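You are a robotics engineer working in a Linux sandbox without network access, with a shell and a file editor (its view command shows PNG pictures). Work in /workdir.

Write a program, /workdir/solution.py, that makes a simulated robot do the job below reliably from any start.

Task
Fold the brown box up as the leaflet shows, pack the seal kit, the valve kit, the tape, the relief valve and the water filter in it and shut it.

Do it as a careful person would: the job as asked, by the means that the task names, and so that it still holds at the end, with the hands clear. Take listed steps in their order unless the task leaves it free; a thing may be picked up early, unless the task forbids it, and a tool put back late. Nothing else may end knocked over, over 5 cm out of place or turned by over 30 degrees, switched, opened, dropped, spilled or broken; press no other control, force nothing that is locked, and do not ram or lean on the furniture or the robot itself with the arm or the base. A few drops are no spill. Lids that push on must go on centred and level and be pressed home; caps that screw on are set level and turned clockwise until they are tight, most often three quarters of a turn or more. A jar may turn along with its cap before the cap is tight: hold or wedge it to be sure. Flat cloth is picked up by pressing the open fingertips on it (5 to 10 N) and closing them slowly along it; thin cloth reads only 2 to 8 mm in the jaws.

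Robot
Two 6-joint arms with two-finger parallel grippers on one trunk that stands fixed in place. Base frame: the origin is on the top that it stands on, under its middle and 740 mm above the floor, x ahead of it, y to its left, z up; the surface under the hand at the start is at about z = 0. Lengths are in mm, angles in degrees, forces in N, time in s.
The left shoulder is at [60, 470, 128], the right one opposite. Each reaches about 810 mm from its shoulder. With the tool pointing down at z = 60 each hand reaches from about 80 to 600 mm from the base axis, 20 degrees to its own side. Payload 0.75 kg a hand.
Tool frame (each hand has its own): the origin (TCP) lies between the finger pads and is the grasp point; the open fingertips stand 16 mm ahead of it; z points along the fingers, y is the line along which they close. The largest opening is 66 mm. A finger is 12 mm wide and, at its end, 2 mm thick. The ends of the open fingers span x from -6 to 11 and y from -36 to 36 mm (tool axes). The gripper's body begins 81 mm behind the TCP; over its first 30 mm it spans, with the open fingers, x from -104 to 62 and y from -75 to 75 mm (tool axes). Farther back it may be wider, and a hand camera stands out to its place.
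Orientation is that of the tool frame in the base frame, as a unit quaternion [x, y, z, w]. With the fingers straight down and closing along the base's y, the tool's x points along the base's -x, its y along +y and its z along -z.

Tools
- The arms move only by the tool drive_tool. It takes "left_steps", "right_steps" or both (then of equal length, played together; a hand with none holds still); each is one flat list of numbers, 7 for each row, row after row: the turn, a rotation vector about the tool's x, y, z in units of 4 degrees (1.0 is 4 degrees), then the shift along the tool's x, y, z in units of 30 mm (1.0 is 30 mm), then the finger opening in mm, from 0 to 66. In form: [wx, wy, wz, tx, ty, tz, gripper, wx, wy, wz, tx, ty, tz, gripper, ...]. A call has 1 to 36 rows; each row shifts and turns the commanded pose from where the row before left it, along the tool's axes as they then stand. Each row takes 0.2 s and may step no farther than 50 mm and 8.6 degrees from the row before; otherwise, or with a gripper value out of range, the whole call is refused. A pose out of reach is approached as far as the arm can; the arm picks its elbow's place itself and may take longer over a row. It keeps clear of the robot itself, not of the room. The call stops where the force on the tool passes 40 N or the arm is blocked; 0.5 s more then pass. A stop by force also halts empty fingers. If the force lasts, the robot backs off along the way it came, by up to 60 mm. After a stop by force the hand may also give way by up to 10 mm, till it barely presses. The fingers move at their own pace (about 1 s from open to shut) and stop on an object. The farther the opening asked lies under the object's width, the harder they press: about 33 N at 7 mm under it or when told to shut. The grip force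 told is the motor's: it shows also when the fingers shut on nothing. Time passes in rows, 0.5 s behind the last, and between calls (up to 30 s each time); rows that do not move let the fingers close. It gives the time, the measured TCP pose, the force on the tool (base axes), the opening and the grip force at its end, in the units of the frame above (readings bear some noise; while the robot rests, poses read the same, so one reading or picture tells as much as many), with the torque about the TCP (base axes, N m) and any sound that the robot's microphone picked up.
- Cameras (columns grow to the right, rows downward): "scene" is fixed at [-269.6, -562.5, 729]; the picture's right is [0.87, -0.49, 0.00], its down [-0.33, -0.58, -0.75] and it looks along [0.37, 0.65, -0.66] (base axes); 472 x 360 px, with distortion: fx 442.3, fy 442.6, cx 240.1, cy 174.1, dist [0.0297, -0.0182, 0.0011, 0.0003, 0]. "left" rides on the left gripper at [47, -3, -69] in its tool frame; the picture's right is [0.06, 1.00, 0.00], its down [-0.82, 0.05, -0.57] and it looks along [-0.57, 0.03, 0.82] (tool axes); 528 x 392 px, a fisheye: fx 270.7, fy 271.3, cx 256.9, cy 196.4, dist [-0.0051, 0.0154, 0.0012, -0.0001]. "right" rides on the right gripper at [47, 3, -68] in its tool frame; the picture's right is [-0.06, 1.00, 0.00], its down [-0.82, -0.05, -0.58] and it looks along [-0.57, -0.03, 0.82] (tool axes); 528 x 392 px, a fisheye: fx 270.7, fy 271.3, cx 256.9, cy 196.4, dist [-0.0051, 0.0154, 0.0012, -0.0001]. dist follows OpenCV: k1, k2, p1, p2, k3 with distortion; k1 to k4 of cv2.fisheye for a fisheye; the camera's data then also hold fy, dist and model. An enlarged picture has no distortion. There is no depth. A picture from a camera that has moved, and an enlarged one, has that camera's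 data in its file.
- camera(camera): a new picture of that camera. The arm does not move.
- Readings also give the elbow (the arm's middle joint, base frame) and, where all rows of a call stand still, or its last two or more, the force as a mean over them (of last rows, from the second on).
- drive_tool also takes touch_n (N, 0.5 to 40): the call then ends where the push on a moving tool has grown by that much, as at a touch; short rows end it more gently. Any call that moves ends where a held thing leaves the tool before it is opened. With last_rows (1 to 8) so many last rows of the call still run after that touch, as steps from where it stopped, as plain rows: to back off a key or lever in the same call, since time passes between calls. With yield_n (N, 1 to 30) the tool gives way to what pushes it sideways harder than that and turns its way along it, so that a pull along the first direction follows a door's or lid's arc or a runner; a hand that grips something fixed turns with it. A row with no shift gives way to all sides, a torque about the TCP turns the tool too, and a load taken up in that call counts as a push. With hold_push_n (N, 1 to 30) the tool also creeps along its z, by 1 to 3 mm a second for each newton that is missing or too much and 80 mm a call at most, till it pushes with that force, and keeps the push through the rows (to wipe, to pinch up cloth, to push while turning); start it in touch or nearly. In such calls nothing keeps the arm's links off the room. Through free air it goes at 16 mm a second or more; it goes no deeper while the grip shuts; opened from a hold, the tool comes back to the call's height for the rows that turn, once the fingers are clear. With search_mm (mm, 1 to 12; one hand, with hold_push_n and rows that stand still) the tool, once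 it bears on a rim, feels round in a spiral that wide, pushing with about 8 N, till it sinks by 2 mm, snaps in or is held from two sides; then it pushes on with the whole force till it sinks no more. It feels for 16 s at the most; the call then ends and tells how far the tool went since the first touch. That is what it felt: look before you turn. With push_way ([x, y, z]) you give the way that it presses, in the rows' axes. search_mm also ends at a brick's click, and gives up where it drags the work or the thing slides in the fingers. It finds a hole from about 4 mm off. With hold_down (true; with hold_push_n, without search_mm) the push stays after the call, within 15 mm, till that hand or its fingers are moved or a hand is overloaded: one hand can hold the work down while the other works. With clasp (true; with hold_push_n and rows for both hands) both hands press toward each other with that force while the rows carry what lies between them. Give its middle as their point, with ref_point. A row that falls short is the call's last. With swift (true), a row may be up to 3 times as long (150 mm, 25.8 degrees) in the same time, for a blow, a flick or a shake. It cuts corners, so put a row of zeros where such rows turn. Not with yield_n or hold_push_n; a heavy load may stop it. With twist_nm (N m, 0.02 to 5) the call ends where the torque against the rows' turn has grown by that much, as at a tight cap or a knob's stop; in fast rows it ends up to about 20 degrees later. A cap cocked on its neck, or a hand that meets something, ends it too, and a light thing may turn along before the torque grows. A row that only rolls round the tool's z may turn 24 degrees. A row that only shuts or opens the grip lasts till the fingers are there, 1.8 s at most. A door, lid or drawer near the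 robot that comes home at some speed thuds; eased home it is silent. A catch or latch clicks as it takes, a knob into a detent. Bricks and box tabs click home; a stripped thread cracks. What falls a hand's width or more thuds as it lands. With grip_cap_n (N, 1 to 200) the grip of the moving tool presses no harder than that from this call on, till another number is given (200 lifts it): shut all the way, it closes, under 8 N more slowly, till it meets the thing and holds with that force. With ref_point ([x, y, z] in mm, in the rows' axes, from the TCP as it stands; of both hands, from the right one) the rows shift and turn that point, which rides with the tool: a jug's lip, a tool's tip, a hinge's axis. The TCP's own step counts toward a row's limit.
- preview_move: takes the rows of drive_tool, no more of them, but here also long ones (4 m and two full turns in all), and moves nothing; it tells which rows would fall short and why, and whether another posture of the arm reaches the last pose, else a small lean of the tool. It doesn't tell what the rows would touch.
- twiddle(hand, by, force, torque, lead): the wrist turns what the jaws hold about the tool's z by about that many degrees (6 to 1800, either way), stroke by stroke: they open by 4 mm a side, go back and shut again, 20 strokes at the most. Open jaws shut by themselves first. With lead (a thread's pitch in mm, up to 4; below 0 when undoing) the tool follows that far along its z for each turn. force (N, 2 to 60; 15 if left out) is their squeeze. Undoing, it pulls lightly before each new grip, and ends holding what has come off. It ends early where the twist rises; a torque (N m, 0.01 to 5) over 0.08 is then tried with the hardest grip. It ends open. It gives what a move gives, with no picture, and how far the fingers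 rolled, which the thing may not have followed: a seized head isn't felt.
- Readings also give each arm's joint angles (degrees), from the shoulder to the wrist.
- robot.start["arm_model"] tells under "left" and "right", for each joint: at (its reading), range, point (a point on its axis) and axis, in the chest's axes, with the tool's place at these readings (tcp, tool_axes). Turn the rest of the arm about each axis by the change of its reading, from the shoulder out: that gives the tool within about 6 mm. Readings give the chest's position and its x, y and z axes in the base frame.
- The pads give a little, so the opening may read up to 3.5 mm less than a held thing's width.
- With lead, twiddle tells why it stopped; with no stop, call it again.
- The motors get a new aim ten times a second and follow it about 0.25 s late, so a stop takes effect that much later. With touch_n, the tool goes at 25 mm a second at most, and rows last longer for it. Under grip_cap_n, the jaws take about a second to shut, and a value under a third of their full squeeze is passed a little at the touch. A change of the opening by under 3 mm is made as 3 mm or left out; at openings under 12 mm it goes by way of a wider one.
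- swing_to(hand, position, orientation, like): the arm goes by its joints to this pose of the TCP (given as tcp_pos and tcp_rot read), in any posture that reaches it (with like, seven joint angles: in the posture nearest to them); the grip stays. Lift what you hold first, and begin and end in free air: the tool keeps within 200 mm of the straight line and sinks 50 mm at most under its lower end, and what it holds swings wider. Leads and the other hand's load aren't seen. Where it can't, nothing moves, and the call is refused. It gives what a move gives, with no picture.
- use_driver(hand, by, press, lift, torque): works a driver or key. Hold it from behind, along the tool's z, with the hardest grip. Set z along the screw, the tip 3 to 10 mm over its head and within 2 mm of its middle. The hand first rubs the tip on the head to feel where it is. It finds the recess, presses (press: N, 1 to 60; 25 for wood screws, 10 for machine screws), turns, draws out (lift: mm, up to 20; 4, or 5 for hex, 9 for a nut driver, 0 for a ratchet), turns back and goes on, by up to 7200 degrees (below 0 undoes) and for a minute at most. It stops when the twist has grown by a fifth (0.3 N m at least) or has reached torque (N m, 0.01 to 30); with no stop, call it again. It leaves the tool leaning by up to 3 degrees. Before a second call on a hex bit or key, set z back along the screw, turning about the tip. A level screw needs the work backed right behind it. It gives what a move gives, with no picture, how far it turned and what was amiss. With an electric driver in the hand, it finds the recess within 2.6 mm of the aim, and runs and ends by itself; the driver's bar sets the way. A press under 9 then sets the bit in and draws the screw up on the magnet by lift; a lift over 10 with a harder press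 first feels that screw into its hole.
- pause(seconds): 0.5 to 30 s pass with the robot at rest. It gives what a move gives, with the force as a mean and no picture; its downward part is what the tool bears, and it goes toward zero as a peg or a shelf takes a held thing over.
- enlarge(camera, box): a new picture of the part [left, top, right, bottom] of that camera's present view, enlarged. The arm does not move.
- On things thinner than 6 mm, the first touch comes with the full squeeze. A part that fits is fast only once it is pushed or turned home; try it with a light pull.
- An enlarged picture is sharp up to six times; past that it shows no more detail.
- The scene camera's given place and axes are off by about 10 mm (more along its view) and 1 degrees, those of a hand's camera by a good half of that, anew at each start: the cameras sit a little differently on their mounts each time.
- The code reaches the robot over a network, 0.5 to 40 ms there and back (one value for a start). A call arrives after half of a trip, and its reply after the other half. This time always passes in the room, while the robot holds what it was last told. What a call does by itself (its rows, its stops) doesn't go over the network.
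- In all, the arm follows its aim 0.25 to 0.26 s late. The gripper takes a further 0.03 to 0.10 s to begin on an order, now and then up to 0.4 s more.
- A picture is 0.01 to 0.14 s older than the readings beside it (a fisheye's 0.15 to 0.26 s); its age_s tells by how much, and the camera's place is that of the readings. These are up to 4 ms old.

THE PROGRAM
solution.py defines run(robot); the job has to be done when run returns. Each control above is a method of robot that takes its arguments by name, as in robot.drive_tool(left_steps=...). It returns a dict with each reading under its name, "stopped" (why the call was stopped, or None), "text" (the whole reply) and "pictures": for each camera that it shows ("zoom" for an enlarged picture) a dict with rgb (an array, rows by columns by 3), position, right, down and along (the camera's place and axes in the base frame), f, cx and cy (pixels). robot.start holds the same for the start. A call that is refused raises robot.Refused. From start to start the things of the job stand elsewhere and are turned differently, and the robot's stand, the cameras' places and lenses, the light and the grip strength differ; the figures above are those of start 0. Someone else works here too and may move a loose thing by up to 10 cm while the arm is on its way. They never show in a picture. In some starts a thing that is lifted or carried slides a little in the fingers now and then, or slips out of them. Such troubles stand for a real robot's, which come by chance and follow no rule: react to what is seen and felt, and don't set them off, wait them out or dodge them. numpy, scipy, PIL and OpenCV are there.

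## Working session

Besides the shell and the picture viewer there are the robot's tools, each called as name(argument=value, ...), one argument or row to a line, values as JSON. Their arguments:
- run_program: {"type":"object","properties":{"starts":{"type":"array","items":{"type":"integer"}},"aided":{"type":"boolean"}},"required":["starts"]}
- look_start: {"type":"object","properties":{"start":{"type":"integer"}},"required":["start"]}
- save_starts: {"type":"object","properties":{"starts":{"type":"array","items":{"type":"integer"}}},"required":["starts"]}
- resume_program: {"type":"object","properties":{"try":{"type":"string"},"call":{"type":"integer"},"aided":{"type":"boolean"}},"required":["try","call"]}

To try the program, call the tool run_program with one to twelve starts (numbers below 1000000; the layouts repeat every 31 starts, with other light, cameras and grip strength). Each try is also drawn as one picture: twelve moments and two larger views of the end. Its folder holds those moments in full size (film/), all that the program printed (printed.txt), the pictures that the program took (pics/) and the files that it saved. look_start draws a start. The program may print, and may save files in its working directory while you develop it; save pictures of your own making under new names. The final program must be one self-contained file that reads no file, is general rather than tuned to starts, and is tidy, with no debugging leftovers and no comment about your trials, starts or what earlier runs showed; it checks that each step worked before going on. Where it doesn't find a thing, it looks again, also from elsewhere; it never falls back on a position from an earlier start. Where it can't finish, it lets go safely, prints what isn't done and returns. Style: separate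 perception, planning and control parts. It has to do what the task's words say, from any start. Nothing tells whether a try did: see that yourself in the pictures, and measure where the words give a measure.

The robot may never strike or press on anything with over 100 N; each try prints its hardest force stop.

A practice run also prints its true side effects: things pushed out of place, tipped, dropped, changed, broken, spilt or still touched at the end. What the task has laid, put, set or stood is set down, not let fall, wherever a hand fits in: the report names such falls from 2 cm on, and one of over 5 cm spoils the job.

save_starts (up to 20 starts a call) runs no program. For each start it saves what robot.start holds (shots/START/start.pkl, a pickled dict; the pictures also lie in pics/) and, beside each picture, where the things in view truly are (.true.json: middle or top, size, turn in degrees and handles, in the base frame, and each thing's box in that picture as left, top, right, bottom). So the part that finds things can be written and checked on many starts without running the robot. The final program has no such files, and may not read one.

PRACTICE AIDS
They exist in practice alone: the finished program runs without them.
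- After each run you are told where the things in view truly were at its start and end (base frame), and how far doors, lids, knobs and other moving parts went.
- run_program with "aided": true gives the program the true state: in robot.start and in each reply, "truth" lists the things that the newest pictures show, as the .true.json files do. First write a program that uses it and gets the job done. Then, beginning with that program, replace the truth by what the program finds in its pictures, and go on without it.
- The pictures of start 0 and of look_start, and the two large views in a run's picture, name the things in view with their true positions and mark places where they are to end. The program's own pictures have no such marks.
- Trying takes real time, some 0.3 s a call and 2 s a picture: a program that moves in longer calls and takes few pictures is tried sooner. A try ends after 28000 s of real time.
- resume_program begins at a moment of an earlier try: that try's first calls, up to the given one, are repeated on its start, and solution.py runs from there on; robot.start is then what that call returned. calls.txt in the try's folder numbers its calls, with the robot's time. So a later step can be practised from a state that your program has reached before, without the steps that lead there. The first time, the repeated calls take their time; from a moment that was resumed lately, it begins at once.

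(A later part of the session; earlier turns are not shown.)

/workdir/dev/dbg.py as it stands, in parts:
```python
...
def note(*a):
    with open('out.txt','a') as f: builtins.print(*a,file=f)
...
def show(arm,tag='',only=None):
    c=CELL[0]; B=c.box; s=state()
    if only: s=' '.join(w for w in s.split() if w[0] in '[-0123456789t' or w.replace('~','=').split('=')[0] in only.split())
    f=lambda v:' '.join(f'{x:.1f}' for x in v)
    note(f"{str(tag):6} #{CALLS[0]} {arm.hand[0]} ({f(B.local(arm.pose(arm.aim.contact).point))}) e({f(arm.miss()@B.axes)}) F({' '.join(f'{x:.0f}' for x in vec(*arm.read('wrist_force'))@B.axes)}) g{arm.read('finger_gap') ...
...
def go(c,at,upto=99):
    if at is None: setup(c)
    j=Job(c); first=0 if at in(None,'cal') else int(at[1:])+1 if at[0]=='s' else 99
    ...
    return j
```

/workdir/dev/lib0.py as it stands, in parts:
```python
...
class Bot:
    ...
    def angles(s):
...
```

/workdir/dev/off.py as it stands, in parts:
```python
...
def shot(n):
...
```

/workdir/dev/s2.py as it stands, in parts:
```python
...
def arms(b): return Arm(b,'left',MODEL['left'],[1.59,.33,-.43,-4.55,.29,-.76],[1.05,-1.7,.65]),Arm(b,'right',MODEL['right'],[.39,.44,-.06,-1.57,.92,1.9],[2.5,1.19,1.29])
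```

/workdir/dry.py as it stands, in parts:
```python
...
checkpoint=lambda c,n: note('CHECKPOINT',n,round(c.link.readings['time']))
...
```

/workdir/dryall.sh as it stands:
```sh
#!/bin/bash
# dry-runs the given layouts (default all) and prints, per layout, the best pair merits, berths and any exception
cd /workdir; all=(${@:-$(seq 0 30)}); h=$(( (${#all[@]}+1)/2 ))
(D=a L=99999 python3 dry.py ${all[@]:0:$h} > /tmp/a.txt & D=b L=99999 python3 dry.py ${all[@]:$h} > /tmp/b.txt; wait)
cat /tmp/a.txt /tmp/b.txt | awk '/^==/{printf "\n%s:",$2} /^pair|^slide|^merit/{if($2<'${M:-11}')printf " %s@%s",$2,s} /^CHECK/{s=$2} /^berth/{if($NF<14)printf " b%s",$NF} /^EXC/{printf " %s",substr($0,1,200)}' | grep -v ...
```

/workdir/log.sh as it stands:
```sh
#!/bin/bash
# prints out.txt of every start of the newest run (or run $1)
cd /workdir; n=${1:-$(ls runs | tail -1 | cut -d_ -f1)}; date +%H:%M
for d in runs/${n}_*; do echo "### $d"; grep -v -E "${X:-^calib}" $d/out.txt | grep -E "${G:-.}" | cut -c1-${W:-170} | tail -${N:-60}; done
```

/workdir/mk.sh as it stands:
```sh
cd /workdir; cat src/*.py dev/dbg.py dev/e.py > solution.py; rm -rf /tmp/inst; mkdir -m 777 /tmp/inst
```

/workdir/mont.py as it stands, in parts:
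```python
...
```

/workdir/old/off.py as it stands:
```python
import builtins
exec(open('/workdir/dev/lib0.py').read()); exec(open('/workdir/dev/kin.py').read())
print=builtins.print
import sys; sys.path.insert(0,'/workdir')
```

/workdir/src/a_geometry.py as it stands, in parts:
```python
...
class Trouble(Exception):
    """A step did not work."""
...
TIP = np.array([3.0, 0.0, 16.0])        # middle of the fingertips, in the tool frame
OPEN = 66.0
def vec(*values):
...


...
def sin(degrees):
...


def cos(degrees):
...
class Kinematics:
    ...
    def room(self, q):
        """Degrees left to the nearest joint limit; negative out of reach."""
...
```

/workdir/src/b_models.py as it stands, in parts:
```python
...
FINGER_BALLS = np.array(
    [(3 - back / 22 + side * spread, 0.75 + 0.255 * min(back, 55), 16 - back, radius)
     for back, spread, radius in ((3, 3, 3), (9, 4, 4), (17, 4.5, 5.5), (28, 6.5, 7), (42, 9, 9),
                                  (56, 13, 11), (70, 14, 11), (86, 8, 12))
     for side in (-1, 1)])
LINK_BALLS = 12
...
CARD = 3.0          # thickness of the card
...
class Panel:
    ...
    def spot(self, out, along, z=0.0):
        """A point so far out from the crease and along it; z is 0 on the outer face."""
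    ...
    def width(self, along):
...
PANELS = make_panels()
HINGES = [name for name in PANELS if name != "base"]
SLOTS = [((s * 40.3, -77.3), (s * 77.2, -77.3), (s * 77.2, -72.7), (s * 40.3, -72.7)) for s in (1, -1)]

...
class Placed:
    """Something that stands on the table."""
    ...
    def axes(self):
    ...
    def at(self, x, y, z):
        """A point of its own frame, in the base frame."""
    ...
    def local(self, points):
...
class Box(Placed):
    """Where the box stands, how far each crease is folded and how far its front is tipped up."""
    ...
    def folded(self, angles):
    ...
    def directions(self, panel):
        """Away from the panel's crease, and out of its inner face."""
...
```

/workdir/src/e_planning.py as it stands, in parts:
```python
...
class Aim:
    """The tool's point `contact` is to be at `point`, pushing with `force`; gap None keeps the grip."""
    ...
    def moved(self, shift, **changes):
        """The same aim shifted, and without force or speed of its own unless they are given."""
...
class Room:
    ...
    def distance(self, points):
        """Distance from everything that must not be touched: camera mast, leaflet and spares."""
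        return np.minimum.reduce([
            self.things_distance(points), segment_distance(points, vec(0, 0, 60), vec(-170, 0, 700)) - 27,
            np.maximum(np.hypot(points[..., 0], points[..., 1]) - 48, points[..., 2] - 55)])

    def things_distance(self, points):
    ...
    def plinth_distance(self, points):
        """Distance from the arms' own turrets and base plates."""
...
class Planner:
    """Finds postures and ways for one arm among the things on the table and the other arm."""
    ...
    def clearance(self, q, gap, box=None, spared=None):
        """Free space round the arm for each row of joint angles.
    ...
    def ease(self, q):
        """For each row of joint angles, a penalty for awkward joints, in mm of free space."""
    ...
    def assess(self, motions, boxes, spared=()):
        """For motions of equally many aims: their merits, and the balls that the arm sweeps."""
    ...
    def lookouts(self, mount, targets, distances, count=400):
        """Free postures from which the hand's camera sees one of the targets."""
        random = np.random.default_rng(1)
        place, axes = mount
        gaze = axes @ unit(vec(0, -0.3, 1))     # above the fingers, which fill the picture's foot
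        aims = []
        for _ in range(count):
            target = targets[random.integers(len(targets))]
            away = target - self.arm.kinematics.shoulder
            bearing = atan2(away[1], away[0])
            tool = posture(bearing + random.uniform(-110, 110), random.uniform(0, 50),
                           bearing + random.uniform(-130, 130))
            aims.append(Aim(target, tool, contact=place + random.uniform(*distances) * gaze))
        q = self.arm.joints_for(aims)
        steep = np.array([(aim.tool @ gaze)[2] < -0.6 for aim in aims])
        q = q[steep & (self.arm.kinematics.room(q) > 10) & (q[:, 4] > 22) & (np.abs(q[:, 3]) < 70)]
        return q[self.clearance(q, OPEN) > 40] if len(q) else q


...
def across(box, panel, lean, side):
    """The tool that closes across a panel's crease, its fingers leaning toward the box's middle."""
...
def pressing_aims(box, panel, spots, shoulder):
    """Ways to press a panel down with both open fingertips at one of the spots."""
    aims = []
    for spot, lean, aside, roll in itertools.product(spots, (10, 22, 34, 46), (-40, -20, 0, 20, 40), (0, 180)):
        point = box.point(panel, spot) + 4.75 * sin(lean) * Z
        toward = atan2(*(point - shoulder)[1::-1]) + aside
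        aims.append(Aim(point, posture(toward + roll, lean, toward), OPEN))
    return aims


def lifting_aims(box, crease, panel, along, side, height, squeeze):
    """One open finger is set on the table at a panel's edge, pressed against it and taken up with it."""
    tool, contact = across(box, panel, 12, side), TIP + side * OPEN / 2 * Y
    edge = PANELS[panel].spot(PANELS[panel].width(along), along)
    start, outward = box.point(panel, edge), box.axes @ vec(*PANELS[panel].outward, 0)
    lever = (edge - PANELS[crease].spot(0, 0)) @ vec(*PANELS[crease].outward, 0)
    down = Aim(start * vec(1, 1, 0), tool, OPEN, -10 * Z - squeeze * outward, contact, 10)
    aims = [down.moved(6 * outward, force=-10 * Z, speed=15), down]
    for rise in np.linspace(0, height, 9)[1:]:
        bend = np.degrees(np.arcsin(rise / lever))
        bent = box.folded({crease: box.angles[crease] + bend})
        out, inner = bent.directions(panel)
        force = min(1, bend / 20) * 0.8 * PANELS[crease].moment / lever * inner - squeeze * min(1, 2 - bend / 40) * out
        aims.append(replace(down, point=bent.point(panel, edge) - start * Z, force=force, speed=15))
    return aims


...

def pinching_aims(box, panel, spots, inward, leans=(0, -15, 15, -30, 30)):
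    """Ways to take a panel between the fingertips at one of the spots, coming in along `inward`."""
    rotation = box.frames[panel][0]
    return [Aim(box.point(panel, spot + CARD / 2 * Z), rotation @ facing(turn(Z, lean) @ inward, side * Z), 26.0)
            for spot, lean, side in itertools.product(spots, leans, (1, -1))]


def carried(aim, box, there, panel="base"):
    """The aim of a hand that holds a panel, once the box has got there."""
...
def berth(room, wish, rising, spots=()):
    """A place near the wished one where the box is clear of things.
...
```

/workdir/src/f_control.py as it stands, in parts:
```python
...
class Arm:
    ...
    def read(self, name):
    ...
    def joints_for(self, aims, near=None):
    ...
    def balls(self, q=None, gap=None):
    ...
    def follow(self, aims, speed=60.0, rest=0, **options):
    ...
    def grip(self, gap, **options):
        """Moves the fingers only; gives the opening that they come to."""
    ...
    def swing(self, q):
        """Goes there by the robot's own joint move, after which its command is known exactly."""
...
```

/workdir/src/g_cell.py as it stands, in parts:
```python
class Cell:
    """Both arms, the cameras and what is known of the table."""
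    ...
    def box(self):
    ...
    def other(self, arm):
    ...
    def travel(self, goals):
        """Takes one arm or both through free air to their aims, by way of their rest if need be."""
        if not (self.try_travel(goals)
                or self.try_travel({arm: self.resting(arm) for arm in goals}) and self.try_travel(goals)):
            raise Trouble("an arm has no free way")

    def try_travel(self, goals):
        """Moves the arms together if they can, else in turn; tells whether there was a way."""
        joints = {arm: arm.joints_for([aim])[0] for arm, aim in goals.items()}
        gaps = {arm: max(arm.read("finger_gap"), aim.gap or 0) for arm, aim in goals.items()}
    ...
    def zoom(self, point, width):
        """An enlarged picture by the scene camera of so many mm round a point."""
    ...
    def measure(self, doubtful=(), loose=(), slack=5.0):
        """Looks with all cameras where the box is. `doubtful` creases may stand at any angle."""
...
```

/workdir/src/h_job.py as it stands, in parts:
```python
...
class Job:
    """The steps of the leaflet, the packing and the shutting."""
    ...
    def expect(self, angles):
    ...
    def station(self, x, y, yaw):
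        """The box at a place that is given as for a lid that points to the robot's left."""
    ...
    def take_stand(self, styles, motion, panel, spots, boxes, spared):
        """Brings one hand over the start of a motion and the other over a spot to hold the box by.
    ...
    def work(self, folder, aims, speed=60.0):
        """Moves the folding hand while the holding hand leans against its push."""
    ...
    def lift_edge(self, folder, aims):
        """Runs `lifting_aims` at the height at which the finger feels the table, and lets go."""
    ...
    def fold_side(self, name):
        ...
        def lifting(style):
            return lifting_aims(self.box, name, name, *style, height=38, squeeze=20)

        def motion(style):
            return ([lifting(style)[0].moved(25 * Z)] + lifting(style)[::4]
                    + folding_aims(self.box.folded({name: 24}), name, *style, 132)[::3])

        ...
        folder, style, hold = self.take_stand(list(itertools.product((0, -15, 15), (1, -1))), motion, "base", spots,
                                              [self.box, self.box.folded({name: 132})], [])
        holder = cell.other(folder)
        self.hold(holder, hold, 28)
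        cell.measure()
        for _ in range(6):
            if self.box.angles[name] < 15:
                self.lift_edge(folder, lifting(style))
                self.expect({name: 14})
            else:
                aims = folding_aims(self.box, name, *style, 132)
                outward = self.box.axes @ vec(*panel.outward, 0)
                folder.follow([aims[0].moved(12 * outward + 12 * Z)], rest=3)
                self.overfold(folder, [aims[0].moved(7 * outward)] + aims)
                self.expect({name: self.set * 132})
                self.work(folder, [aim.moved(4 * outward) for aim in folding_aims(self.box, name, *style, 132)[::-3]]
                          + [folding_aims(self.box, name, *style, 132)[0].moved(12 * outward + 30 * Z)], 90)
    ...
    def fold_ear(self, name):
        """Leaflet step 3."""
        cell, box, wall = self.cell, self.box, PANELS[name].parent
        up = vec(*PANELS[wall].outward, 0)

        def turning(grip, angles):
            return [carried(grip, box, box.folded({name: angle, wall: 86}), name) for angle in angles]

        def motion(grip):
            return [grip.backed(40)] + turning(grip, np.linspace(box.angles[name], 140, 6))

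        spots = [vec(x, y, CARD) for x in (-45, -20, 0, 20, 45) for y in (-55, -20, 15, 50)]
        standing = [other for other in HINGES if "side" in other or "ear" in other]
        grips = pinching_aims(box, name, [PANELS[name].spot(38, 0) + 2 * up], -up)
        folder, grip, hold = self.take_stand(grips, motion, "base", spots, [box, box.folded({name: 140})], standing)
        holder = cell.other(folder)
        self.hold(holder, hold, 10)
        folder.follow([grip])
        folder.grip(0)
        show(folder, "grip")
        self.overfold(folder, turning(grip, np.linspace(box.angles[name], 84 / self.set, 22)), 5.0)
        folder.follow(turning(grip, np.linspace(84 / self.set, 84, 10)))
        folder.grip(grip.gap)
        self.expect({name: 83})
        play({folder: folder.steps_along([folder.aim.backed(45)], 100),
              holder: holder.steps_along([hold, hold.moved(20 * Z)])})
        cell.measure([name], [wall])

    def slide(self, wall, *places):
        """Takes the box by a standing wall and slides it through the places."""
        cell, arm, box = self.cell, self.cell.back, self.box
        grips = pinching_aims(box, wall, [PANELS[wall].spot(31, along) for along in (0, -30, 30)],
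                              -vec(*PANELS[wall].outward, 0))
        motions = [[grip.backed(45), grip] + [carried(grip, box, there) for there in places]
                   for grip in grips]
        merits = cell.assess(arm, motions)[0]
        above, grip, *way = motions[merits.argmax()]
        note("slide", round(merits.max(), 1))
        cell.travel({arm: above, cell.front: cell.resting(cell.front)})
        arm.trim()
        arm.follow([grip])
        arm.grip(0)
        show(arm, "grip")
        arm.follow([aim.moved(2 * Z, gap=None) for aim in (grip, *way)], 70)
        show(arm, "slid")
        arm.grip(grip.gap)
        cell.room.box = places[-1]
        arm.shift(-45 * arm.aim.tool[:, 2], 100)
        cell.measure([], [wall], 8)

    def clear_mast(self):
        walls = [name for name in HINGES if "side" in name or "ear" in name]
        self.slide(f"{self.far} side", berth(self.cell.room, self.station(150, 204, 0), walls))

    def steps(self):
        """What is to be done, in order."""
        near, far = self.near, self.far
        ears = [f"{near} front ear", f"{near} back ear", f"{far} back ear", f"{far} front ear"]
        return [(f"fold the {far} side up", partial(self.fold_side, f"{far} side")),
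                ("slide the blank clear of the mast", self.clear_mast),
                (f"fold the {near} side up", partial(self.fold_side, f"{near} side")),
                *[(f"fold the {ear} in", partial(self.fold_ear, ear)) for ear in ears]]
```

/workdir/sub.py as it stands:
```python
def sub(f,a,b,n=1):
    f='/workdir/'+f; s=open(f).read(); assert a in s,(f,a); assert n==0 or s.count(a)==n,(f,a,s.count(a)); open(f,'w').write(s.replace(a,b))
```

```bash
cd /workdir && X='^pair|^down|^push|^over' W=150 ./log.sh
```

```text
11:19
### runs/033_start2
calib [116, 150, 133, 82, 160, 203, 180, 200, 38, 227] 0.19
CHECKPOINT cal call 28 t 55.7 [186 -96 -165] 
meas #35 t68 [-0.1  0.4  0. ]
lift   #38 r (-125.7 6.1 24.6) e(19.2 -8.9 -11.9) F(-15 -8 -4) g66 [190 -94 -165] ls=66
meas #43 t77 [ 0.3  0.6 -0.2] ls 31/31
held   #47 r (-83.8 12.1 32.1) e(-2.4 -2.9 0.5) F(3 6 3) g0 [190 -94 -165] ls=129
meas #52 t93 [ 0.3  0.8 -0.2] ls 74/74
CHECKPOINT s0 call 54 t 95.8 [190 -95 -165] ls=74
berth [0. 0. 0.] 19
slide 17.7
grip   #57 r (-117.0 -4.7 30.1) e(-1.7 -4.7 -1.2) F(1 1 6) g2 [192 -93 -166] ls=72
slid   #58 r (-48.1 126.0 32.2) e(-1.4 -1.0 -1.0) F(-5 -3 -1) g2 [154 -208 180 t1] front=1 back=-1 ls=74
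meas #64 t109 [ 0.   0.3 -0.1] ls 73/74
CHECKPOINT s1 call 65 t 109.8 [154 -208 180] front=1 ls=74
meas #72 t123 [-0.7  0.8 -0.1]
lift   #75 r (142.8 -14.7 41.5) e(-2.1 0.3 0.8) F(9 3 -0) g66 [154 -207 180] rs=47 rfe=1 ls=74
meas #80 t133 [-0.2  1.  -0. ] rs 18/19
held   #83 r (82.2 -15.6 30.6) e(0.9 -0.6 -1.1) F(5 -1 4) g0 [154 -207 180] rs=134 ls=74
meas #88 t148 [-0.2  0.7 -0.1] rs 78/78
CHECKPOINT s2 call 90 t 151.2 [154 -208 180] rs=78 ls=74
grip   #94 r (113.4 -118.0 29.6) e(0.5 -1.5 -0.7) F(0 -0 6) g2 [154 -208 180] rs=77 ls=74
held   #97 r (86.8 -50.3 33.0) e(0.1 -2.9 0.5) F(-1 -7 4) g2 [149 -207 177] front=1 rs=84 rfe=140 ls=74
meas #104 t180 [-0.2  1.1  0.5] rfe 87/82 rs 78/78
CHECKPOINT s3 call 105 t 180.7 [149 -208 177] front=1 rs=78 rfe=82 ls=74
grip   #109 r (112.7 116.4 29.4) e(-0.2 -0.1 -0.9) F(4 0 0) g2 [149 -208 177] front=1 rs=78 rfe=82 ls=74
held   #112 r (87.4 48.3 33.3) e(0.6 0.9 0.9) F(1 20 27) g3 [150 -206 178] rs=80 rbe=140 rfe=82 ls=74
meas #119 t208 [0.  0.5 0.5] rbe 76/82 rs 78/79
CHECKPOINT s4 call 120 t 209.2 [150 -206 177] rs=79 rbe=82 rfe=82 ls=74
grip   #126 r (-115.2 115.8 29.5) e(0.1 -0.7 -0.2) F(-2 -0 5) g2 [150 -206 177] rs=79 rbe~82 rfe=82 ls=72
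held   #128 r (-88.1 47.8 32.8) e(-1.4 0.4 0.3) F(3 5 -0) g2 [150 -206 178] rs=79 rbe~82 rfe=82 ls=86 lbe=146
meas #135 t240 [-0.5  0.3 -0.1] lbe 84/85 ls 73/74
CHECKPOINT s5 call 136 t 241.8 [151 -206 178] rs=79 rbe~82 rfe=82 ls=74 lbe=85
grip   #141 r (-115.2 -117.5 29.2) e(-0.0 -1.0 -0.5) F(-1 1 6) g2 [151 -206 178] rs=79 rbe=82 rfe=82 ls=73 lbe=85 lfe=-1
held   #144 r (-87.4 -49.2 33.4) e(-0.7 -1.8 1.0) F(-2 -7 -2) g2 [153 -204 178] rs=79 rbe=82 rfe=82 ls=83 lbe=85 lfe=141
meas #151 t271 [0.3 1.1 0.2] lfe 89/83 ls 74/74
CHECKPOINT s6 call 152 t 272.1 [153 -205 178] rs=79 rbe=82 rfe=82 ls=74 lbe=85 lfe=83
real 558 cpu 12 [153 -205 178] rs=79 rbe=82 rfe=82 ls=74 lbe=85 lfe=83
### runs/033_start4
  ! ["right hand out of reach, approached as far as the arm can: row 4 (row 4: the arm would meet the robot's body; short by 8.0 mm and 1.0 degrees)"]
calib [63, 212, 150, 189, 99, 193, 118, 190] 0.25
EXC travel:1177 < rest:1248 < calibrate:1287 < setup:1563 < go:1582 < exp:1588 < run:1554 <run_path>.Trouble: an arm has no free way
real 81 cpu 9 [56 180 6] 
```

```bash
cd /workdir && cat > /tmp/t2.py <<'EOF'
exec(open('/workdir/dev/off.py').read())
LOG,PICS=pickle.load(open('runs/033_start4/log.pkl','rb'))
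st,T=shot(4)
class Rb: start=st
c=Cell(Rb); c.room.box=Box(56,180,6); c.room.leaflet=Placed(450,85,-98)
for l in LOG:
    s=''
    for h,a in c.arms.items():
        q=l[h][0]; o=c.other(a)
        ce,ra=a.balls(q,66); d=c.room.distance(ce)-ra
        s+=f"{h[0]} {q} n{l[h][5]} cl {Planner(a,c.room,o.balls(l[o.hand][0],66)).clearance(q,66)[0]:.0f} room {d.min():.0f}@{d.argmin()} dq {np.abs(l[h][1]-q).max():.1f} | "
    print(s)
EOF
python3 /tmp/t2.py; cat runs/033_start4/calls.txt | awk '{print $4}' | tr '\n' ' '
```

```text
l [-71.  -28.2 108.4  -0.2  84.3   0.3] n19 cl 80 room 207@17 dq 0.6 | r [ 71.6 -28.2 108.5  -0.1  84.2  -0.1] n19 cl 83 room 207@1 dq 0.7 | 
l [-161.   -10.   132.    33.    77.   -63.2] n25 cl 78 room 245@0 dq 0.6 | r [ 86.1  15.4 100.4 -29.5  33.4 -28.7] n25 cl 48 room 48@39 dq 1.1 | 
l [-91.6 -20.9 131.6   0.4  68.3  -7.7] n21 cl 80 room 135@39 dq 1.0 | r [ 50.5  15.6  96.1  42.   67.1 -15. ] n21 cl 83 room 83@32 dq 1.0 | 
l [ 16.3 -25.3 141.3 -28.6  94.7  14.4] n27 cl 41 room 175@39 dq 0.5 | r [80.8 30.4 60.  13.4 81.   5.4] n27 cl 73 room 73@11 dq 0.7 | 
l [-71.  -28.3 108.3   0.1  84.2  -0. ] n23 cl 80 room 208@17 dq 1.2 | r [ 71.5 -28.  108.2  -0.1  84.7  -0.4] n23 cl 83 room 207@1 dq 0.8 | 
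l [-43.7  23.7  90.9 -27.7  93.9  14.6] n32 cl 55 room 55@39 dq 1.0 | r [123.7  47.7  39.  -36.6 100.   15.8] n32 cl 46 room 46@27 dq 0.6 | 
l [-49.5  16.2  86.7 -25.4 104.   11.6] n34 cl 80 room 137@39 dq 79.5 | r [123.6  36.   48.2 -33.6 101.7  19.6] n34 cl 9 room 9@32 dq 71.5 | 
swing_to swing_to drive_tool enlarge drive_tool pause camera camera drive_tool pause camera camera drive_tool pause camera camera drive_tool drive_tool pause camera camera drive_tool 
```

View /workdir/runs/033_start4/film.png

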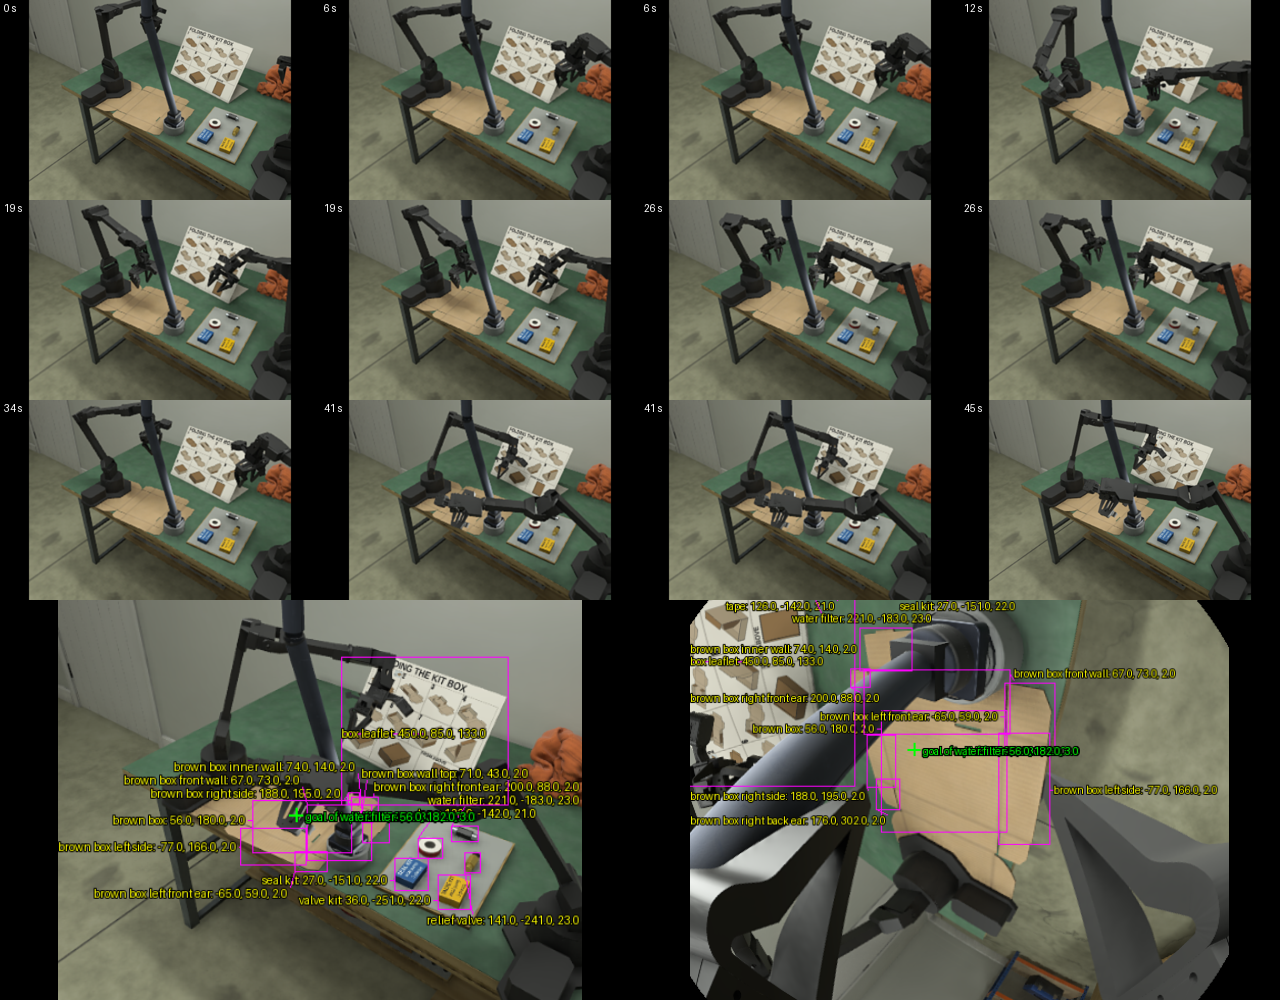

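```bash
cd /workdir
cat > /tmp/p.py <<'EOF'
exec(open('/workdir/sub.py').read())
sub('src/e_planning.py','vec(-170, 0, 700)) - 27','vec(-170, 0, 700)) - 36')
sub('src/e_planning.py','''        return q[self.clearance(q, OPEN) > 40] if len(q) else q
''','''        for share in np.linspace(1, 0.2, 6):
            q = q[self.clearance(self.arm.q + share * (q - self.arm.q), OPEN) > 35 * share] if len(q) else q
        return q
''')
s=open('src/e_planning.py').read()
a=s.index('def lifting_aims('); b=s.index('def pinching_aims(')
s=s[:a]+'''def lever(crease, spot):
    return (spot - PANELS[crease].spot(0, 0)) @ vec(*PANELS[crease].outward, 0)


def lifting_aims(box, crease, panel, along, side, angle, squeeze, lean=12):
    """One open finger is set on the table at a panel's edge, pressed against it and taken up with it."""
    edge = PANELS[panel].spot(PANELS[panel].width(along), along)
    start, outward = box.point(panel, edge), box.axes @ vec(*PANELS[panel].outward, 0)
    contact = TIP + side * OPEN / 2 * Y + start[2] / cos(lean + 6) * vec(0, 0.1 * side, -1)
    down = Aim(start, across(box, panel, lean, side), OPEN, -10 * Z - squeeze * outward, contact, 10)
    aims = [down.moved((6 + start[2] * sin(lean + 6)) * outward, force=-10 * Z, speed=15), down]
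    for bend in np.linspace(0, angle - box.angles[crease], 9)[1:]:
        bent = box.folded({crease: box.angles[crease] + bend})
        out, inner = bent.directions(panel)
        force = (min(1, bend / 20) * 0.8 * PANELS[crease].moment / lever(crease, edge) * inner
                 - squeeze * min(1, 2 - bend / 40) * out)
        aims.append(replace(down, point=bent.point(panel, edge), force=force, speed=15 + 2 * start[2]))
    return aims


def folding_aims(box, crease, panel, along, side, angle, gap=0.0):
    """The back of a finger, reaching behind a panel's edge, takes it round the crease to the angle."""
    start, edge = box.angles[crease], PANELS[panel].spot(PANELS[panel].width(along), along)
    push, aims = PANELS[crease].moment / (lever(crease, edge) - 10), []
    for now in np.linspace(start, angle, 10):
        bent = box.folded({crease: now})
        out, inner = bent.directions(panel)
        point, tool = bent.point(panel, edge), across(box, panel, min(22, 11 + now / 6), side)
        back = -tool[:, 2] * cos(22) - side * tool[:, 1] * sin(22)
        up = back if back @ inner > 0 else out
        overlap = min(14, (point[2] - 1) / max(up[2], 0.01))
        force = push * (min(1, (now - start) / 25) * inner - max(0, 1.6 - now / 50) * out)
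        aims.append(Aim(point - overlap * up, tool, gap, force, TIP - (gap / 2 + 1.3) * side * Y))
    return aims


def rolling_aims(box, side):
    """One finger takes the inner wall over and down while the other closes in behind the front wall."""
    aims = []
    for bend in range(15, 166, 10):
        bent = box.folded({"front": 91, "rim": min(bend, 90), "inner": max(bend - 90, 0)})
        point = bent.point("inner", PANELS["inner"].spot(37, 0))
        gap = min(OPEN, box.local(point)[1] + 84 + max(0, 120 - bend))
        force = np.clip((135 - bend) / 40, 0, 1) * PANELS["rim"].moment / 50 * bent.directions("inner")[1]
        aims.append(Aim(point, across(box, "inner", max(0, 22 - bend / 4), side), gap, force,
                        TIP - (gap / 2 + 0.7) * side * Y))
    return aims


'''+s[b:]
open('src/e_planning.py','w').write(s)
s=open('src/h_job.py').read()
s=s.replace('name, name, *style, height=38, squeeze=20','name, name, *style, 48, 20').replace(', name, *style, 132)',', name, name, *style, 132)').replace('self.expect({name: 14})','self.expect({name: 19})')
s=s.replace('''        folder.grip(0)
        show(folder, "grip")
        self.overfold''','''        folder.grip(0, grip_cap_n=10)
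        show(folder, "grip")
        self.overfold''').replace('''        folder.grip(grip.gap)
        self.expect({name: 83})''','''        folder.grip(grip.gap, grip_cap_n=200)
        self.expect({name: 83})''')
s=s.replace('''    def slide(self''','''    def fold_front(self):
        """Leaflet steps 4 to 6."""
        cell = self.cell

        def lifting(side):
            if self.box.point("inner", PANELS["inner"].spot(50, 0))[2] < 5:
                return lifting_aims(self.box, "front", "inner", 0, side, 32, 12)
            return lifting_aims(self.box, "front", "inner", 0, side, 68, 5, lean=26)

        def rolling(box, side):
            return folding_aims(box, "front", "inner", 0, side, 90, OPEN) + rolling_aims(box, side)

        def motion(side):
            return [lifting(side)[0].moved(25 * Z)] + lifting(side)[::4] + rolling(self.box.folded({"front": 30}), side)[::3]

        spots = [vec(x, y, CARD) for x in (-15, 0, 15) for y in (10, 25, 40)]
        folder, side, hold = self.take_stand((1, -1), motion, "base", spots, [self.box], STANDING)
        holder = cell.other(folder)
        self.hold(holder, hold, 26)
        cell.measure()
        for _ in range(4):
            if self.box.angles["front"] > 22:
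                break
            self.lift_edge(folder, lifting(side))
            self.expect({"front": 30 if self.box.angles["front"] > 3 else 9})
            cell.measure(["front"], ["rim"])
        checkpoint(cell, "lifted")

    def slide(self''')
s=s.replace('''        standing = [other for other in HINGES if "side" in other or "ear" in other]
''','').replace('140})], standing)','140})], STANDING)').replace('''        walls = [name for name in HINGES if "side" in name or "ear" in name]
''','').replace('self.station(150, 204, 0), walls','self.station(165, 204, 0), STANDING + ["front", "inner"]')
open('src/h_job.py','w').write(s)
sub('src/b_models.py','SLOTS = [','STANDING = [name for name in HINGES if "side" in name or "ear" in name]\nSLOTS = [')
sub('src/g_cell.py','''            raise Trouble("an arm has no free way")
''','''            raise Trouble("an arm has no free way")
        for arm in goals:
            if not arm.in_step:
                arm.swing(arm.q)
''')
open('dev/dbg.py','a').write('''def peek(c,arm,tag,at=(0,-40,30),w=380,only=None):
    c.zoom(c.box.at(*at),w); show(arm,tag,only)
''')
EOF
python3 /tmp/p.py; cat > dev/e.py <<'EOF'
def exp(c,at):
    j=go(c,at)
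    if at!='lifted':
        if c.box.x<160: j.slide(f"{j.far} side",j.station(168,200,0))
        j.fold_front()
    F=c.front; side=int(np.sign(F.aim.tool[:,1]@c.box.axes@-Y))
    aims=folding_aims(c.box,'front','inner',0,side,90,OPEN); out=c.box.axes@-Y
    F.follow([F.aim.moved(60*out+10*Z),aims[0].moved(14*out+12*Z)],rest=3)
    j.work(F,[aims[0].moved(7*out)]+aims); peek(c,F,'up')
    r=rolling_aims(c.box,side)
    for i in range(0,16,2):
        j.work(F,r[i:i+2],30); peek(c,F,25+10*i)
    F.follow([replace(F.aim,point=c.box.at(0,-78,18),contact=TIP,gap=0)],30,rest=4); peek(c,F,'sq')
    F.grip(30); peek(c,F,'open')
    checkpoint(c,'front')
EOF
./mk.sh; L=600 python3 dry.py 2;  ./dryall.sh
```

```text
== 2 CHECKPOINT cal 7
pair 16.4 16.2 16.5
CHECKPOINT s0 35
berth [0. 0. 0.] 18
slide 17.7
CHECKPOINT s1 47
pair 15.9 15.6 16.1
CHECKPOINT s2 72
pair 8.6 6.4 16.5
pair -85.2 -110.8 16.6
CHECKPOINT s3 89
pair 16.3 16.0 17.6
CHECKPOINT s4 108
pair 16.7 16.5 17.6
CHECKPOINT s5 127
pair 16.2 16.0 16.3
CHECKPOINT s6 151
pair -11.2 17.0 -4.0
pair -63.4 -83.2 14.2
EXC take_stand:1362 < fold_front:1483 < exp:1637 < run:1598 Trouble: the hands have no room to work together
real 7 cpu 8 [186 -96 -165] 


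0: 1.4@s0 8.6@s2 -85.2@s2 -13.8@s6 -85.0@s6 EXC take_stand:1362 < fold_front:1483 < exp:1637 < run:1598 Trouble: the hands have no room to work together
1: 8.6@s2 -85.2@s2 -12.1@s6 -69.7@s6 EXC take_stand:1362 < fold_front:1483 < exp:1637 < run:1598 Trouble: the hands have no room to work together
2: 8.6@s2 -85.2@s2 -11.2@s6 -63.4@s6 EXC take_stand:1362 < fold_front:1483 < exp:1637 < run:1598 Trouble: the hands have no room to work together
3: 1.6@s0 8.6@s2 -85.2@s2 -73.3@s5 -11.5@s6 -66.3@s6 EXC take_stand:1362 < fold_front:1483 < exp:1637 < run:1598 Trouble: the hands have no room to work together
4: 8.6@s2 -85.2@s2 -14.0@s6 -85.0@s6 EXC take_stand:1362 < fold_front:1483 < exp:1637 < run:1598 Trouble: the hands have no room to work together
5: 8.6@s2 -85.2@s2 -11.3@s6 -63.4@s6 EXC take_stand:1362 < fold_front:1483 < exp:1637 < run:1598 Trouble: the hands have no room to work together
6: 8.6@s2 -85.2@s2 -11.2@s6 -63.4@s6 EXC take_stand:1362 < fold_front:1483 < exp:1637 < run:1598 Trouble: the hands have no room to work together
7: 8.6@s2 -85.2@s2 -11.2@s6 -63.4@s6 EXC take_stand:1362 < fold_front:1483 < exp:1637 < run:1598 Trouble: the hands have no room to work together
8: 8.6@s2 -85.2@s2 -14.4@s6 -88.5@s6 EXC take_stand:1362 < fold_front:1483 < exp:1637 < run:1598 Trouble: the hands have no room to work together
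9: 8.6@s2 -85.2@s2 -14.0@s6 -85.0@s6 EXC take_stand:1362 < fold_front:1483 < exp:1637 < run:1598 Trouble: the hands have no room to work together
10: 8.6@s2 -85.2@s2 -11.3@s6 -63.4@s6 EXC take_stand:1362 < fold_front:1483 < exp:1637 < run:1598 Trouble: the hands have no room to work together
11: 8.6@s2 -85.2@s2 -11.2@s6 -63.4@s6 EXC take_stand:1362 < fold_front:1483 < exp:1637 < run:1598 Trouble: the hands have no room to work together
12: -6.7@s0 8.6@s2 -85.2@s2 7.6@s5 -76.4@s5 -11.2@s6 -63.7@s6 EXC take_stand:1362 < fold_front:1483 < exp:1637 < run:1598 Trouble: the hands have no room to work together
13: 8.6@s2 -85.2@s2 -14.0@s6 -85.0@s6 EXC take_stand:1362 < fold_front:1483 < exp:1637 < run:1598 Trouble: the hands have no room to work together
14: 7.4@s0 8.6@s2 -85.2@s2 10.5@s5 -73.6@s5 -12.9@s6 -77.1@s6 EXC take_stand:1362 < fold_front:1483 < exp:1637 < run:1598 Trouble: the hands have no room to work together
15: 8.6@s2 -85.2@s2 -14.0@s6 -84.9@s6 EXC take_stand:1362 < fold_front:1483 < exp:1637 < run:1598 Trouble: the hands have no room to work together
16: 8.6@s2 -85.2@s2 -11.3@s6 -63.4@s6 EXC take_stand:1362 < fold_front:1483 < exp:1637 < run:1598 Trouble: the hands have no room to work together
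17: 5.2@s0 6.5@s2 -89.2@s2 9.0@s5 -76.4@s5 -3.0@s6 -10.9@s6 -64.0@s6 EXC take_stand:1362 < fold_front:1483 < exp:1637 < run:1598 Trouble: the hands have no room to work together
18: 8.6@s2 -85.2@s2 -73.1@s5 -11.1@s6 -63.3@s6 EXC take_stand:1362 < fold_front:1483 < exp:1637 < run:1598 Trouble: the hands have no room to work together
19: 8.0@s6 -64.1@s6 1.3@s0 8.6@s2 -85.2@s2 -13.5@s6 -82.6@s6 EXC take_stand:1362 < fold_front:1483 < exp:1637 < run:1598 Trouble: the hands have no room to work together
20: 8.6@s2 -85.2@s2 -11.8@s6 -69.0@s6 EXC take_stand:1362 < fold_front:1483 < exp:1637 < run:1598 Trouble: the hands have no room to work together
21: -6.6@s0 8.6@s2 -85.2@s2 7.6@s5 -76.4@s5 -11.2@s6 -63.7@s6 EXC take_stand:1362 < fold_front:1483 < exp:1637 < run:1598 Trouble: the hands have no room to work together
22: -64.0@s6 -2.8@s0 8.6@s2 -85.2@s2 -72.4@s5 -12.6@s6 -75.8@s6 EXC take_stand:1362 < fold_front:1483 < exp:1637 < run:1598 Trouble: the hands have no room to work together
23: 8.6@s2 -85.2@s2 -12.5@s6 -73.0@s6 EXC take_stand:1362 < fold_front:1483 < exp:1637 < run:1598 Trouble: the hands have no room to work together
24: 8.6@s2 -85.2@s2 -11.1@s6 -63.3@s6 EXC take_stand:1362 < fold_front:1483 < exp:1637 < run:1598 Trouble: the hands have no room to work together
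25: 6.5@s2 -89.1@s2 9.4@s5 -76.1@s5 -11.7@s6 -70.1@s6 EXC take_stand:1362 < fold_front:1483 < exp:1637 < run:1598 Trouble: the hands have no room to work together
26: 8.6@s2 -85.2@s2 -13.3@s6 -80.0@s6 EXC take_stand:1362 < fold_front:1483 < exp:1637 < run:1598 Trouble: the hands have no room to work together
27: 7.8@s0 8.6@s2 -85.1@s2 -11.0@s6 -63.3@s6 EXC take_stand:1362 < fold_front:1483 < exp:1637 < run:1598 Trouble: the hands have no room to work together
28: 6.5@s2 -89.1@s2 -11.4@s6 -68.9@s6 EXC take_stand:1362 < fold_front:1483 < exp:1637 < run:1598 Trouble: the hands have no room to work together
29: 8.6@s2 -85.2@s2 -11.9@s6 -68.9@s6 EXC take_stand:1362 < fold_front:1483 < exp:1637 < run:1598 Trouble: the hands have no room to work together
30: 8.6@s2 -85.2@s2 -13.8@s6 -85.0@s6 EXC take_stand:1362 < fold_front:1483 < exp:1637 < run:1598 Trouble: the hands have no room to work together
```

```bash
cd /workdir && cat > /tmp/p.py <<'EOF'
exec(open('/workdir/sub.py').read())
sub('src/e_planning.py','(-40, -20, 0, 20, 40), (0, 180)','range(-75, 76, 25), (0, 180)')
sub('src/e_planning.py','max(0, 22 - bend / 4)','22 - bend / 7.5')
sub('src/h_job.py','for x in (-15, 0, 15) for y in (10, 25, 40)]','for x in (-55, -30, 0, 30, 55) for y in (20, 35, 45)]')
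sub('src/h_job.py','[carried(grip, box, there) for there in places]','[carried(grip, box, there.folded({wall: 95}), wall) for there in places]')
EOF
python3 /tmp/p.py; ./mk.sh; sed -i 's/if($2</if($2>-50\&\&$2</' dryall.sh; ./dryall.sh 2 12 17 4
```

```text
2: 8.5@s2 -4.9@s6 EXC take_stand:1362 < fold_front:1483 < exp:1637 < run:1598 Trouble: the hands have no room to work together
12: 8.5@s2 8.1@s5 -6.0@s6 EXC take_stand:1362 < fold_front:1483 < exp:1637 < run:1598 Trouble: the hands have no room to work together
17: 6.5@s2 9.2@s5 4.6@s6 -6.4@s6 EXC take_stand:1362 < fold_front:1483 < exp:1637 < run:1598 Trouble: the hands have no room to work together
4: 8.5@s2 -9.5@s6 EXC take_stand:1362 < fold_front:1483 < exp:1637 < run:1598 Trouble: the hands have no room to work together
```

```bash
cd /workdir && cat > /tmp/t2.py <<'EOF'
exec(open('/workdir/dev/off.py').read())
st,T=shot(4)
class Rb: start=st
c=Cell(Rb); c.room.leaflet=Placed(450,85,-98); F,K=c.arms['right'],c.arms['left']
for by in (204,180,155):
  box=c.room.box=Box(168,by,0).folded({n:80 for n in STANDING})
  m=folding_aims(box.folded({'front':30}),'front','inner',0,1,90,OPEN)[-1:]+rolling_aims(box,1)[::3]
  qf=F.joints_for(m); print(by,Planner(F,c.room).ease(qf))
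  for sp in [(0,45),(55,45),(-55,45),(0,60),(55,60),(55,30)]:
    holds=pressing_aims(box,'base',[vec(*sp,3)],K.kinematics.shoulder)
    me,ce,ra=c.assess(K,[[h] for h in holds],[box],STANDING)
    ap=np.array([[ (cdist(ce[i],F.balls(q,a.gap)[0])-ra[:,None]-F.balls(q,a.gap)[1]).min() for q,a in zip(qf,m)] for i in range(len(holds))])
    i=np.minimum(me,ap.min(1)-5).argmax(); print('  ',sp,round(me[i]),ap[i],holds[i].tool[:,2]*10,holds[i].tool[:,0]*10)
EOF
python3 /tmp/t2.py
```

```text
204 [  -0.1   -0.    -0.    -1.8   -5.3 -100.  -100. ]
   (0, 45) 15 [100.3  88.1  67.3  52.1  45.1  34.8  34.3] [-2.8 -2.5 -9.3] [-7.  -6.1  3.7]
   (55, 45) 9 [63.3 52.2 34.9 21.9 15.8 21.1 24.8] [ 1.6  0.6 -9.8] [-9.2 -3.6 -1.7]
   (-55, 45) 1 [55.1 43.  25.4 17.2 18.4 13.7 15.1] [-0.3 -1.7 -9.8] [ 2.   9.6 -1.7]
   (0, 60) 15 [114.9 102.4  81.2  66.   58.7  47.9  48.4] [-2.8 -2.5 -9.3] [-6.8 -6.3  3.7]
   (55, 60) 9 [76.8 64.9 46.7 31.9 28.2 32.1 31.1] [ 1.6  0.7 -9.8] [-9.  -3.9 -1.7]
   (55, 30) 8 [83.9 72.6 55.1 40.8 33.8 27.  28. ] [ 0.3 -1.7 -9.8] [ 1.6 -9.7  1.7]
180 [-0.1 -0.1 -0.  -0.  -0.5 -2.5 -3.8]
   (0, 45) 15 [98.6 86.2 65.5 50.2 43.2 30.  24.4] [-2.9 -2.3 -9.3] [-7.2 -5.8  3.7]
   (55, 45) 7 [61.4 50.1 33.4 20.1 16.7 15.6 17.4] [ 1.6  0.6 -9.8] [-9.3 -3.1 -1.7]
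   (-55, 45) 1 [100.   86.2  64.2  47.   38.5  31.4  24.7] [ 1.5 -0.8 -9.8] [ 8.7 -4.6  1.7]
   (0, 60) 15 [99.  85.7 64.5 47.3 43.2 35.3 30.9] [-1.3 -1.1 -9.8] [-7.5 -6.3  1.7]
   (55, 60) 8 [74.8 62.7 44.2 29.1 26.4 26.5 22.9] [ 1.6  0.6 -9.8] [-9.2 -3.4 -1.7]
   (55, 30) 7 [83.  71.6 54.  39.7 32.5 23.8 19.7] [ 0.2 -1.7 -9.8] [ 1.2 -9.8  1.7]
155 [-0.1 -0.1 -0.  -0.  -0.  -0.  -0. ]
   (0, 45) 15 [81.8 68.8 48.6 32.  28.2 24.9 20.3] [-1.4 -1.  -9.8] [-7.9 -5.9  1.7]
   (55, 45) 5 [53.9 41.8 24.2 17.3 18.5 16.1 16. ] [ 0.2 -1.7 -9.8] [-1.   9.8 -1.7]
   (-55, 45) 2 [99.5 85.8 63.8 46.6 38.1 31.1 24.5] [ 1.5 -0.8 -9.8] [ 8.6 -4.8  1.7]
   (0, 60) 15 [96.6 83.3 62.2 45.  40.8 33.3 29.6] [-1.4 -1.1 -9.8] [-7.8 -6.1  1.7]
   (55, 60) 7 [73.2 60.9 42.1 26.8 24.  24.3 20.2] [ 1.7  0.5 -9.8] [-9.4 -3.  -1.7]
   (55, 30) 7 [82.2 70.7 53.  38.7 31.4 26.  22. ] [ 0.1 -1.7 -9.8] [ 0.8 -9.8  1.7]
```

```bash
cd /workdir && cat > /tmp/p.py <<'EOF'
exec(open('/workdir/sub.py').read())
sub('src/h_job.py','there.folded({wall: 95})','there.folded({wall: 89})')
sub('src/h_job.py','0, side, 68, 5, lean=26','0, side, 84, 5, lean=26')
sub('src/h_job.py','self.box.folded({"front": 30}), side','self.box.folded({"front": 38}), side')
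sub('src/h_job.py','{"front": 30 if','{"front": 40 if')
sub('src/h_job.py','["front"] > 22','["front"] > 30')
sub('src/e_planning.py','squeeze * min(1, 2 - bend / 40)','squeeze * np.clip(2 - bend / 40, 0, 1)')
sub('src/h_job.py','''    def clear_mast(self):
        self.slide(f"{self.far} side", berth(self.cell.room, self.station(165, 204, 0), STANDING + ["front", "inner"]))
''','''    def slide_to(self, x, y, rising):
        self.slide(f"{self.far} side", berth(self.cell.room, self.station(x, y, 0), STANDING + rising))
''')
sub('src/h_job.py','self.clear_mast)','partial(self.slide_to, 150, 204, []))')
sub('src/h_job.py','for ear in ears]]','''for ear in ears],
                ("slide the front within reach", partial(self.slide_to, 170, 165, ["front", "inner"]))]''')
sub('dev/e.py','''        if c.box.x<160: j.slide(f"{j.far} side",j.station(168,200,0))
''','')
EOF
python3 /tmp/p.py; ./mk.sh; ./dryall.sh 2 12 17 4
```

```text
2: 4.8@s2 -6.7@s7 9.0@s7
12: 4.8@s2 4.8@s6 -5.3@s7
17: 4.8@s2 -6.5@s7 EXC take_stand:1362 < fold_front:1483 < exp:1637 < run:1599 Trouble: the hands have no room to work together
4: 4.8@s2 -13.6@s7 -8.2@s7 EXC take_stand:1362 < fold_front:1483 < exp:1637 < run:1599 Trouble: the hands have no room to work together
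```

```bash
cd /workdir && cat >> dev/dbg.py <<'EOF'
def why(c,arm,m,box=None,spared=()):
    P=Planner(arm,c.room); box=box or c.box; out=[]
    for q,aim in zip(arm.joints_for(m),m):
        ce,ra=arm.balls(q,aim.gap or 0); nf=2*len(FINGER_BALLS)
        d={'thing':c.room.things_distance(ce)-ra,'room':c.room.distance(ce)-ra,'plinth':(c.room.plinth_distance(ce)-ra)[:-LINK_BALLS],'box':np.r_[box.distance(ce[:nf],spared)+8,box.distance(ce[nf:])]-ra,'table':np.r_[np.full(nf,99),ce[nf:,2]]-ra}
        k=min(d,key=lambda k:d[k].min()); e=P.ease(q[None])[0]
        out.append((f"{k}{d[k].argmin()}:{d[k].min():.0f}" if d[k].min()<18 else '.')+(f"/e{e:.0f}" if e<-2 else ''))
    note('why',arm.hand[0],*out)
_ts=Job.take_stand
def _dts(self,styles,motion,panel,spots,boxes,spared):
    if os.environ.get('WHY'):
        for s in styles[:int(os.environ['WHY'])]:
            for a in(self.cell.back,self.cell.front): why(self.cell,a,motion(s),boxes[0])
    return _ts(self,styles,motion,panel,spots,boxes,spared)
Job.take_stand=_dts
EOF
./mk.sh; WHY=2 L=620 python3 dry.py 4 17
```

```text
== 4 e-100 ./e-100 ./e-100 ./e-100 ./e-100
pair 16.1 16.0 16.1
CHECKPOINT s6 150
berth [0. 6. 0.] 14
slide 16.8
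CHECKPOINT s7 163
why l thing5:-1 thing7:-11 thing5:5 . thing0:-2/e-2 thing0:18 . . . . . . .
why r thing5:-1 thing7:-11 thing5:5 . thing0:-2 thing0:18 . . . . . . .
why l thing20:-1 thing22:-11 thing20:4 . thing16:-2/e-3 thing16:18 . . . . . . .
why r thing20:-1 thing22:-11 thing20:4 . thing16:-2 thing16:18 . . . . . . .
pair -13.6 -15.1 -7.8
pair -8.2 -14.4 15.9
EXC take_stand:1362 < _dts:1647 < fold_front:1483 < exp:1652 < run:1599 Trouble: the hands have no room to work together
real 8 cpu 9 [56 180 6] 

== 17  r ./e-100 ./e-100 ./e-100 ./e-100 ./e-100 ./e-100 ./e-100
why l thing36:17 . . . . . ./e-100
why r ./e-100 ./e-100 ./e-100 ./e-100 ./e-100 ./e-100 ./e-100
pair 11.1 15.1 10.2
pair -70.9 -93.0 16.8
CHECKPOINT s6 152
berth [-12.  42.   0.] 14
slide 11.8
CHECKPOINT s7 161
why l . . . . . . . . . . . . .
why r . . . . . . . . . . ./e-4 ./e-100 ./e-100
why l . . . . . . . . . . . . .
why r . . . . . . . . . . ./e-4 ./e-100 ./e-100
pair -6.5 16.1 -9.3
pair -63.8 -84.0 16.8
EXC take_stand:1362 < _dts:1647 < fold_front:1483 < exp:1652 < run:1599 Trouble: the hands have no room to work together
real 9 cpu 18 [73 154 4] 
```

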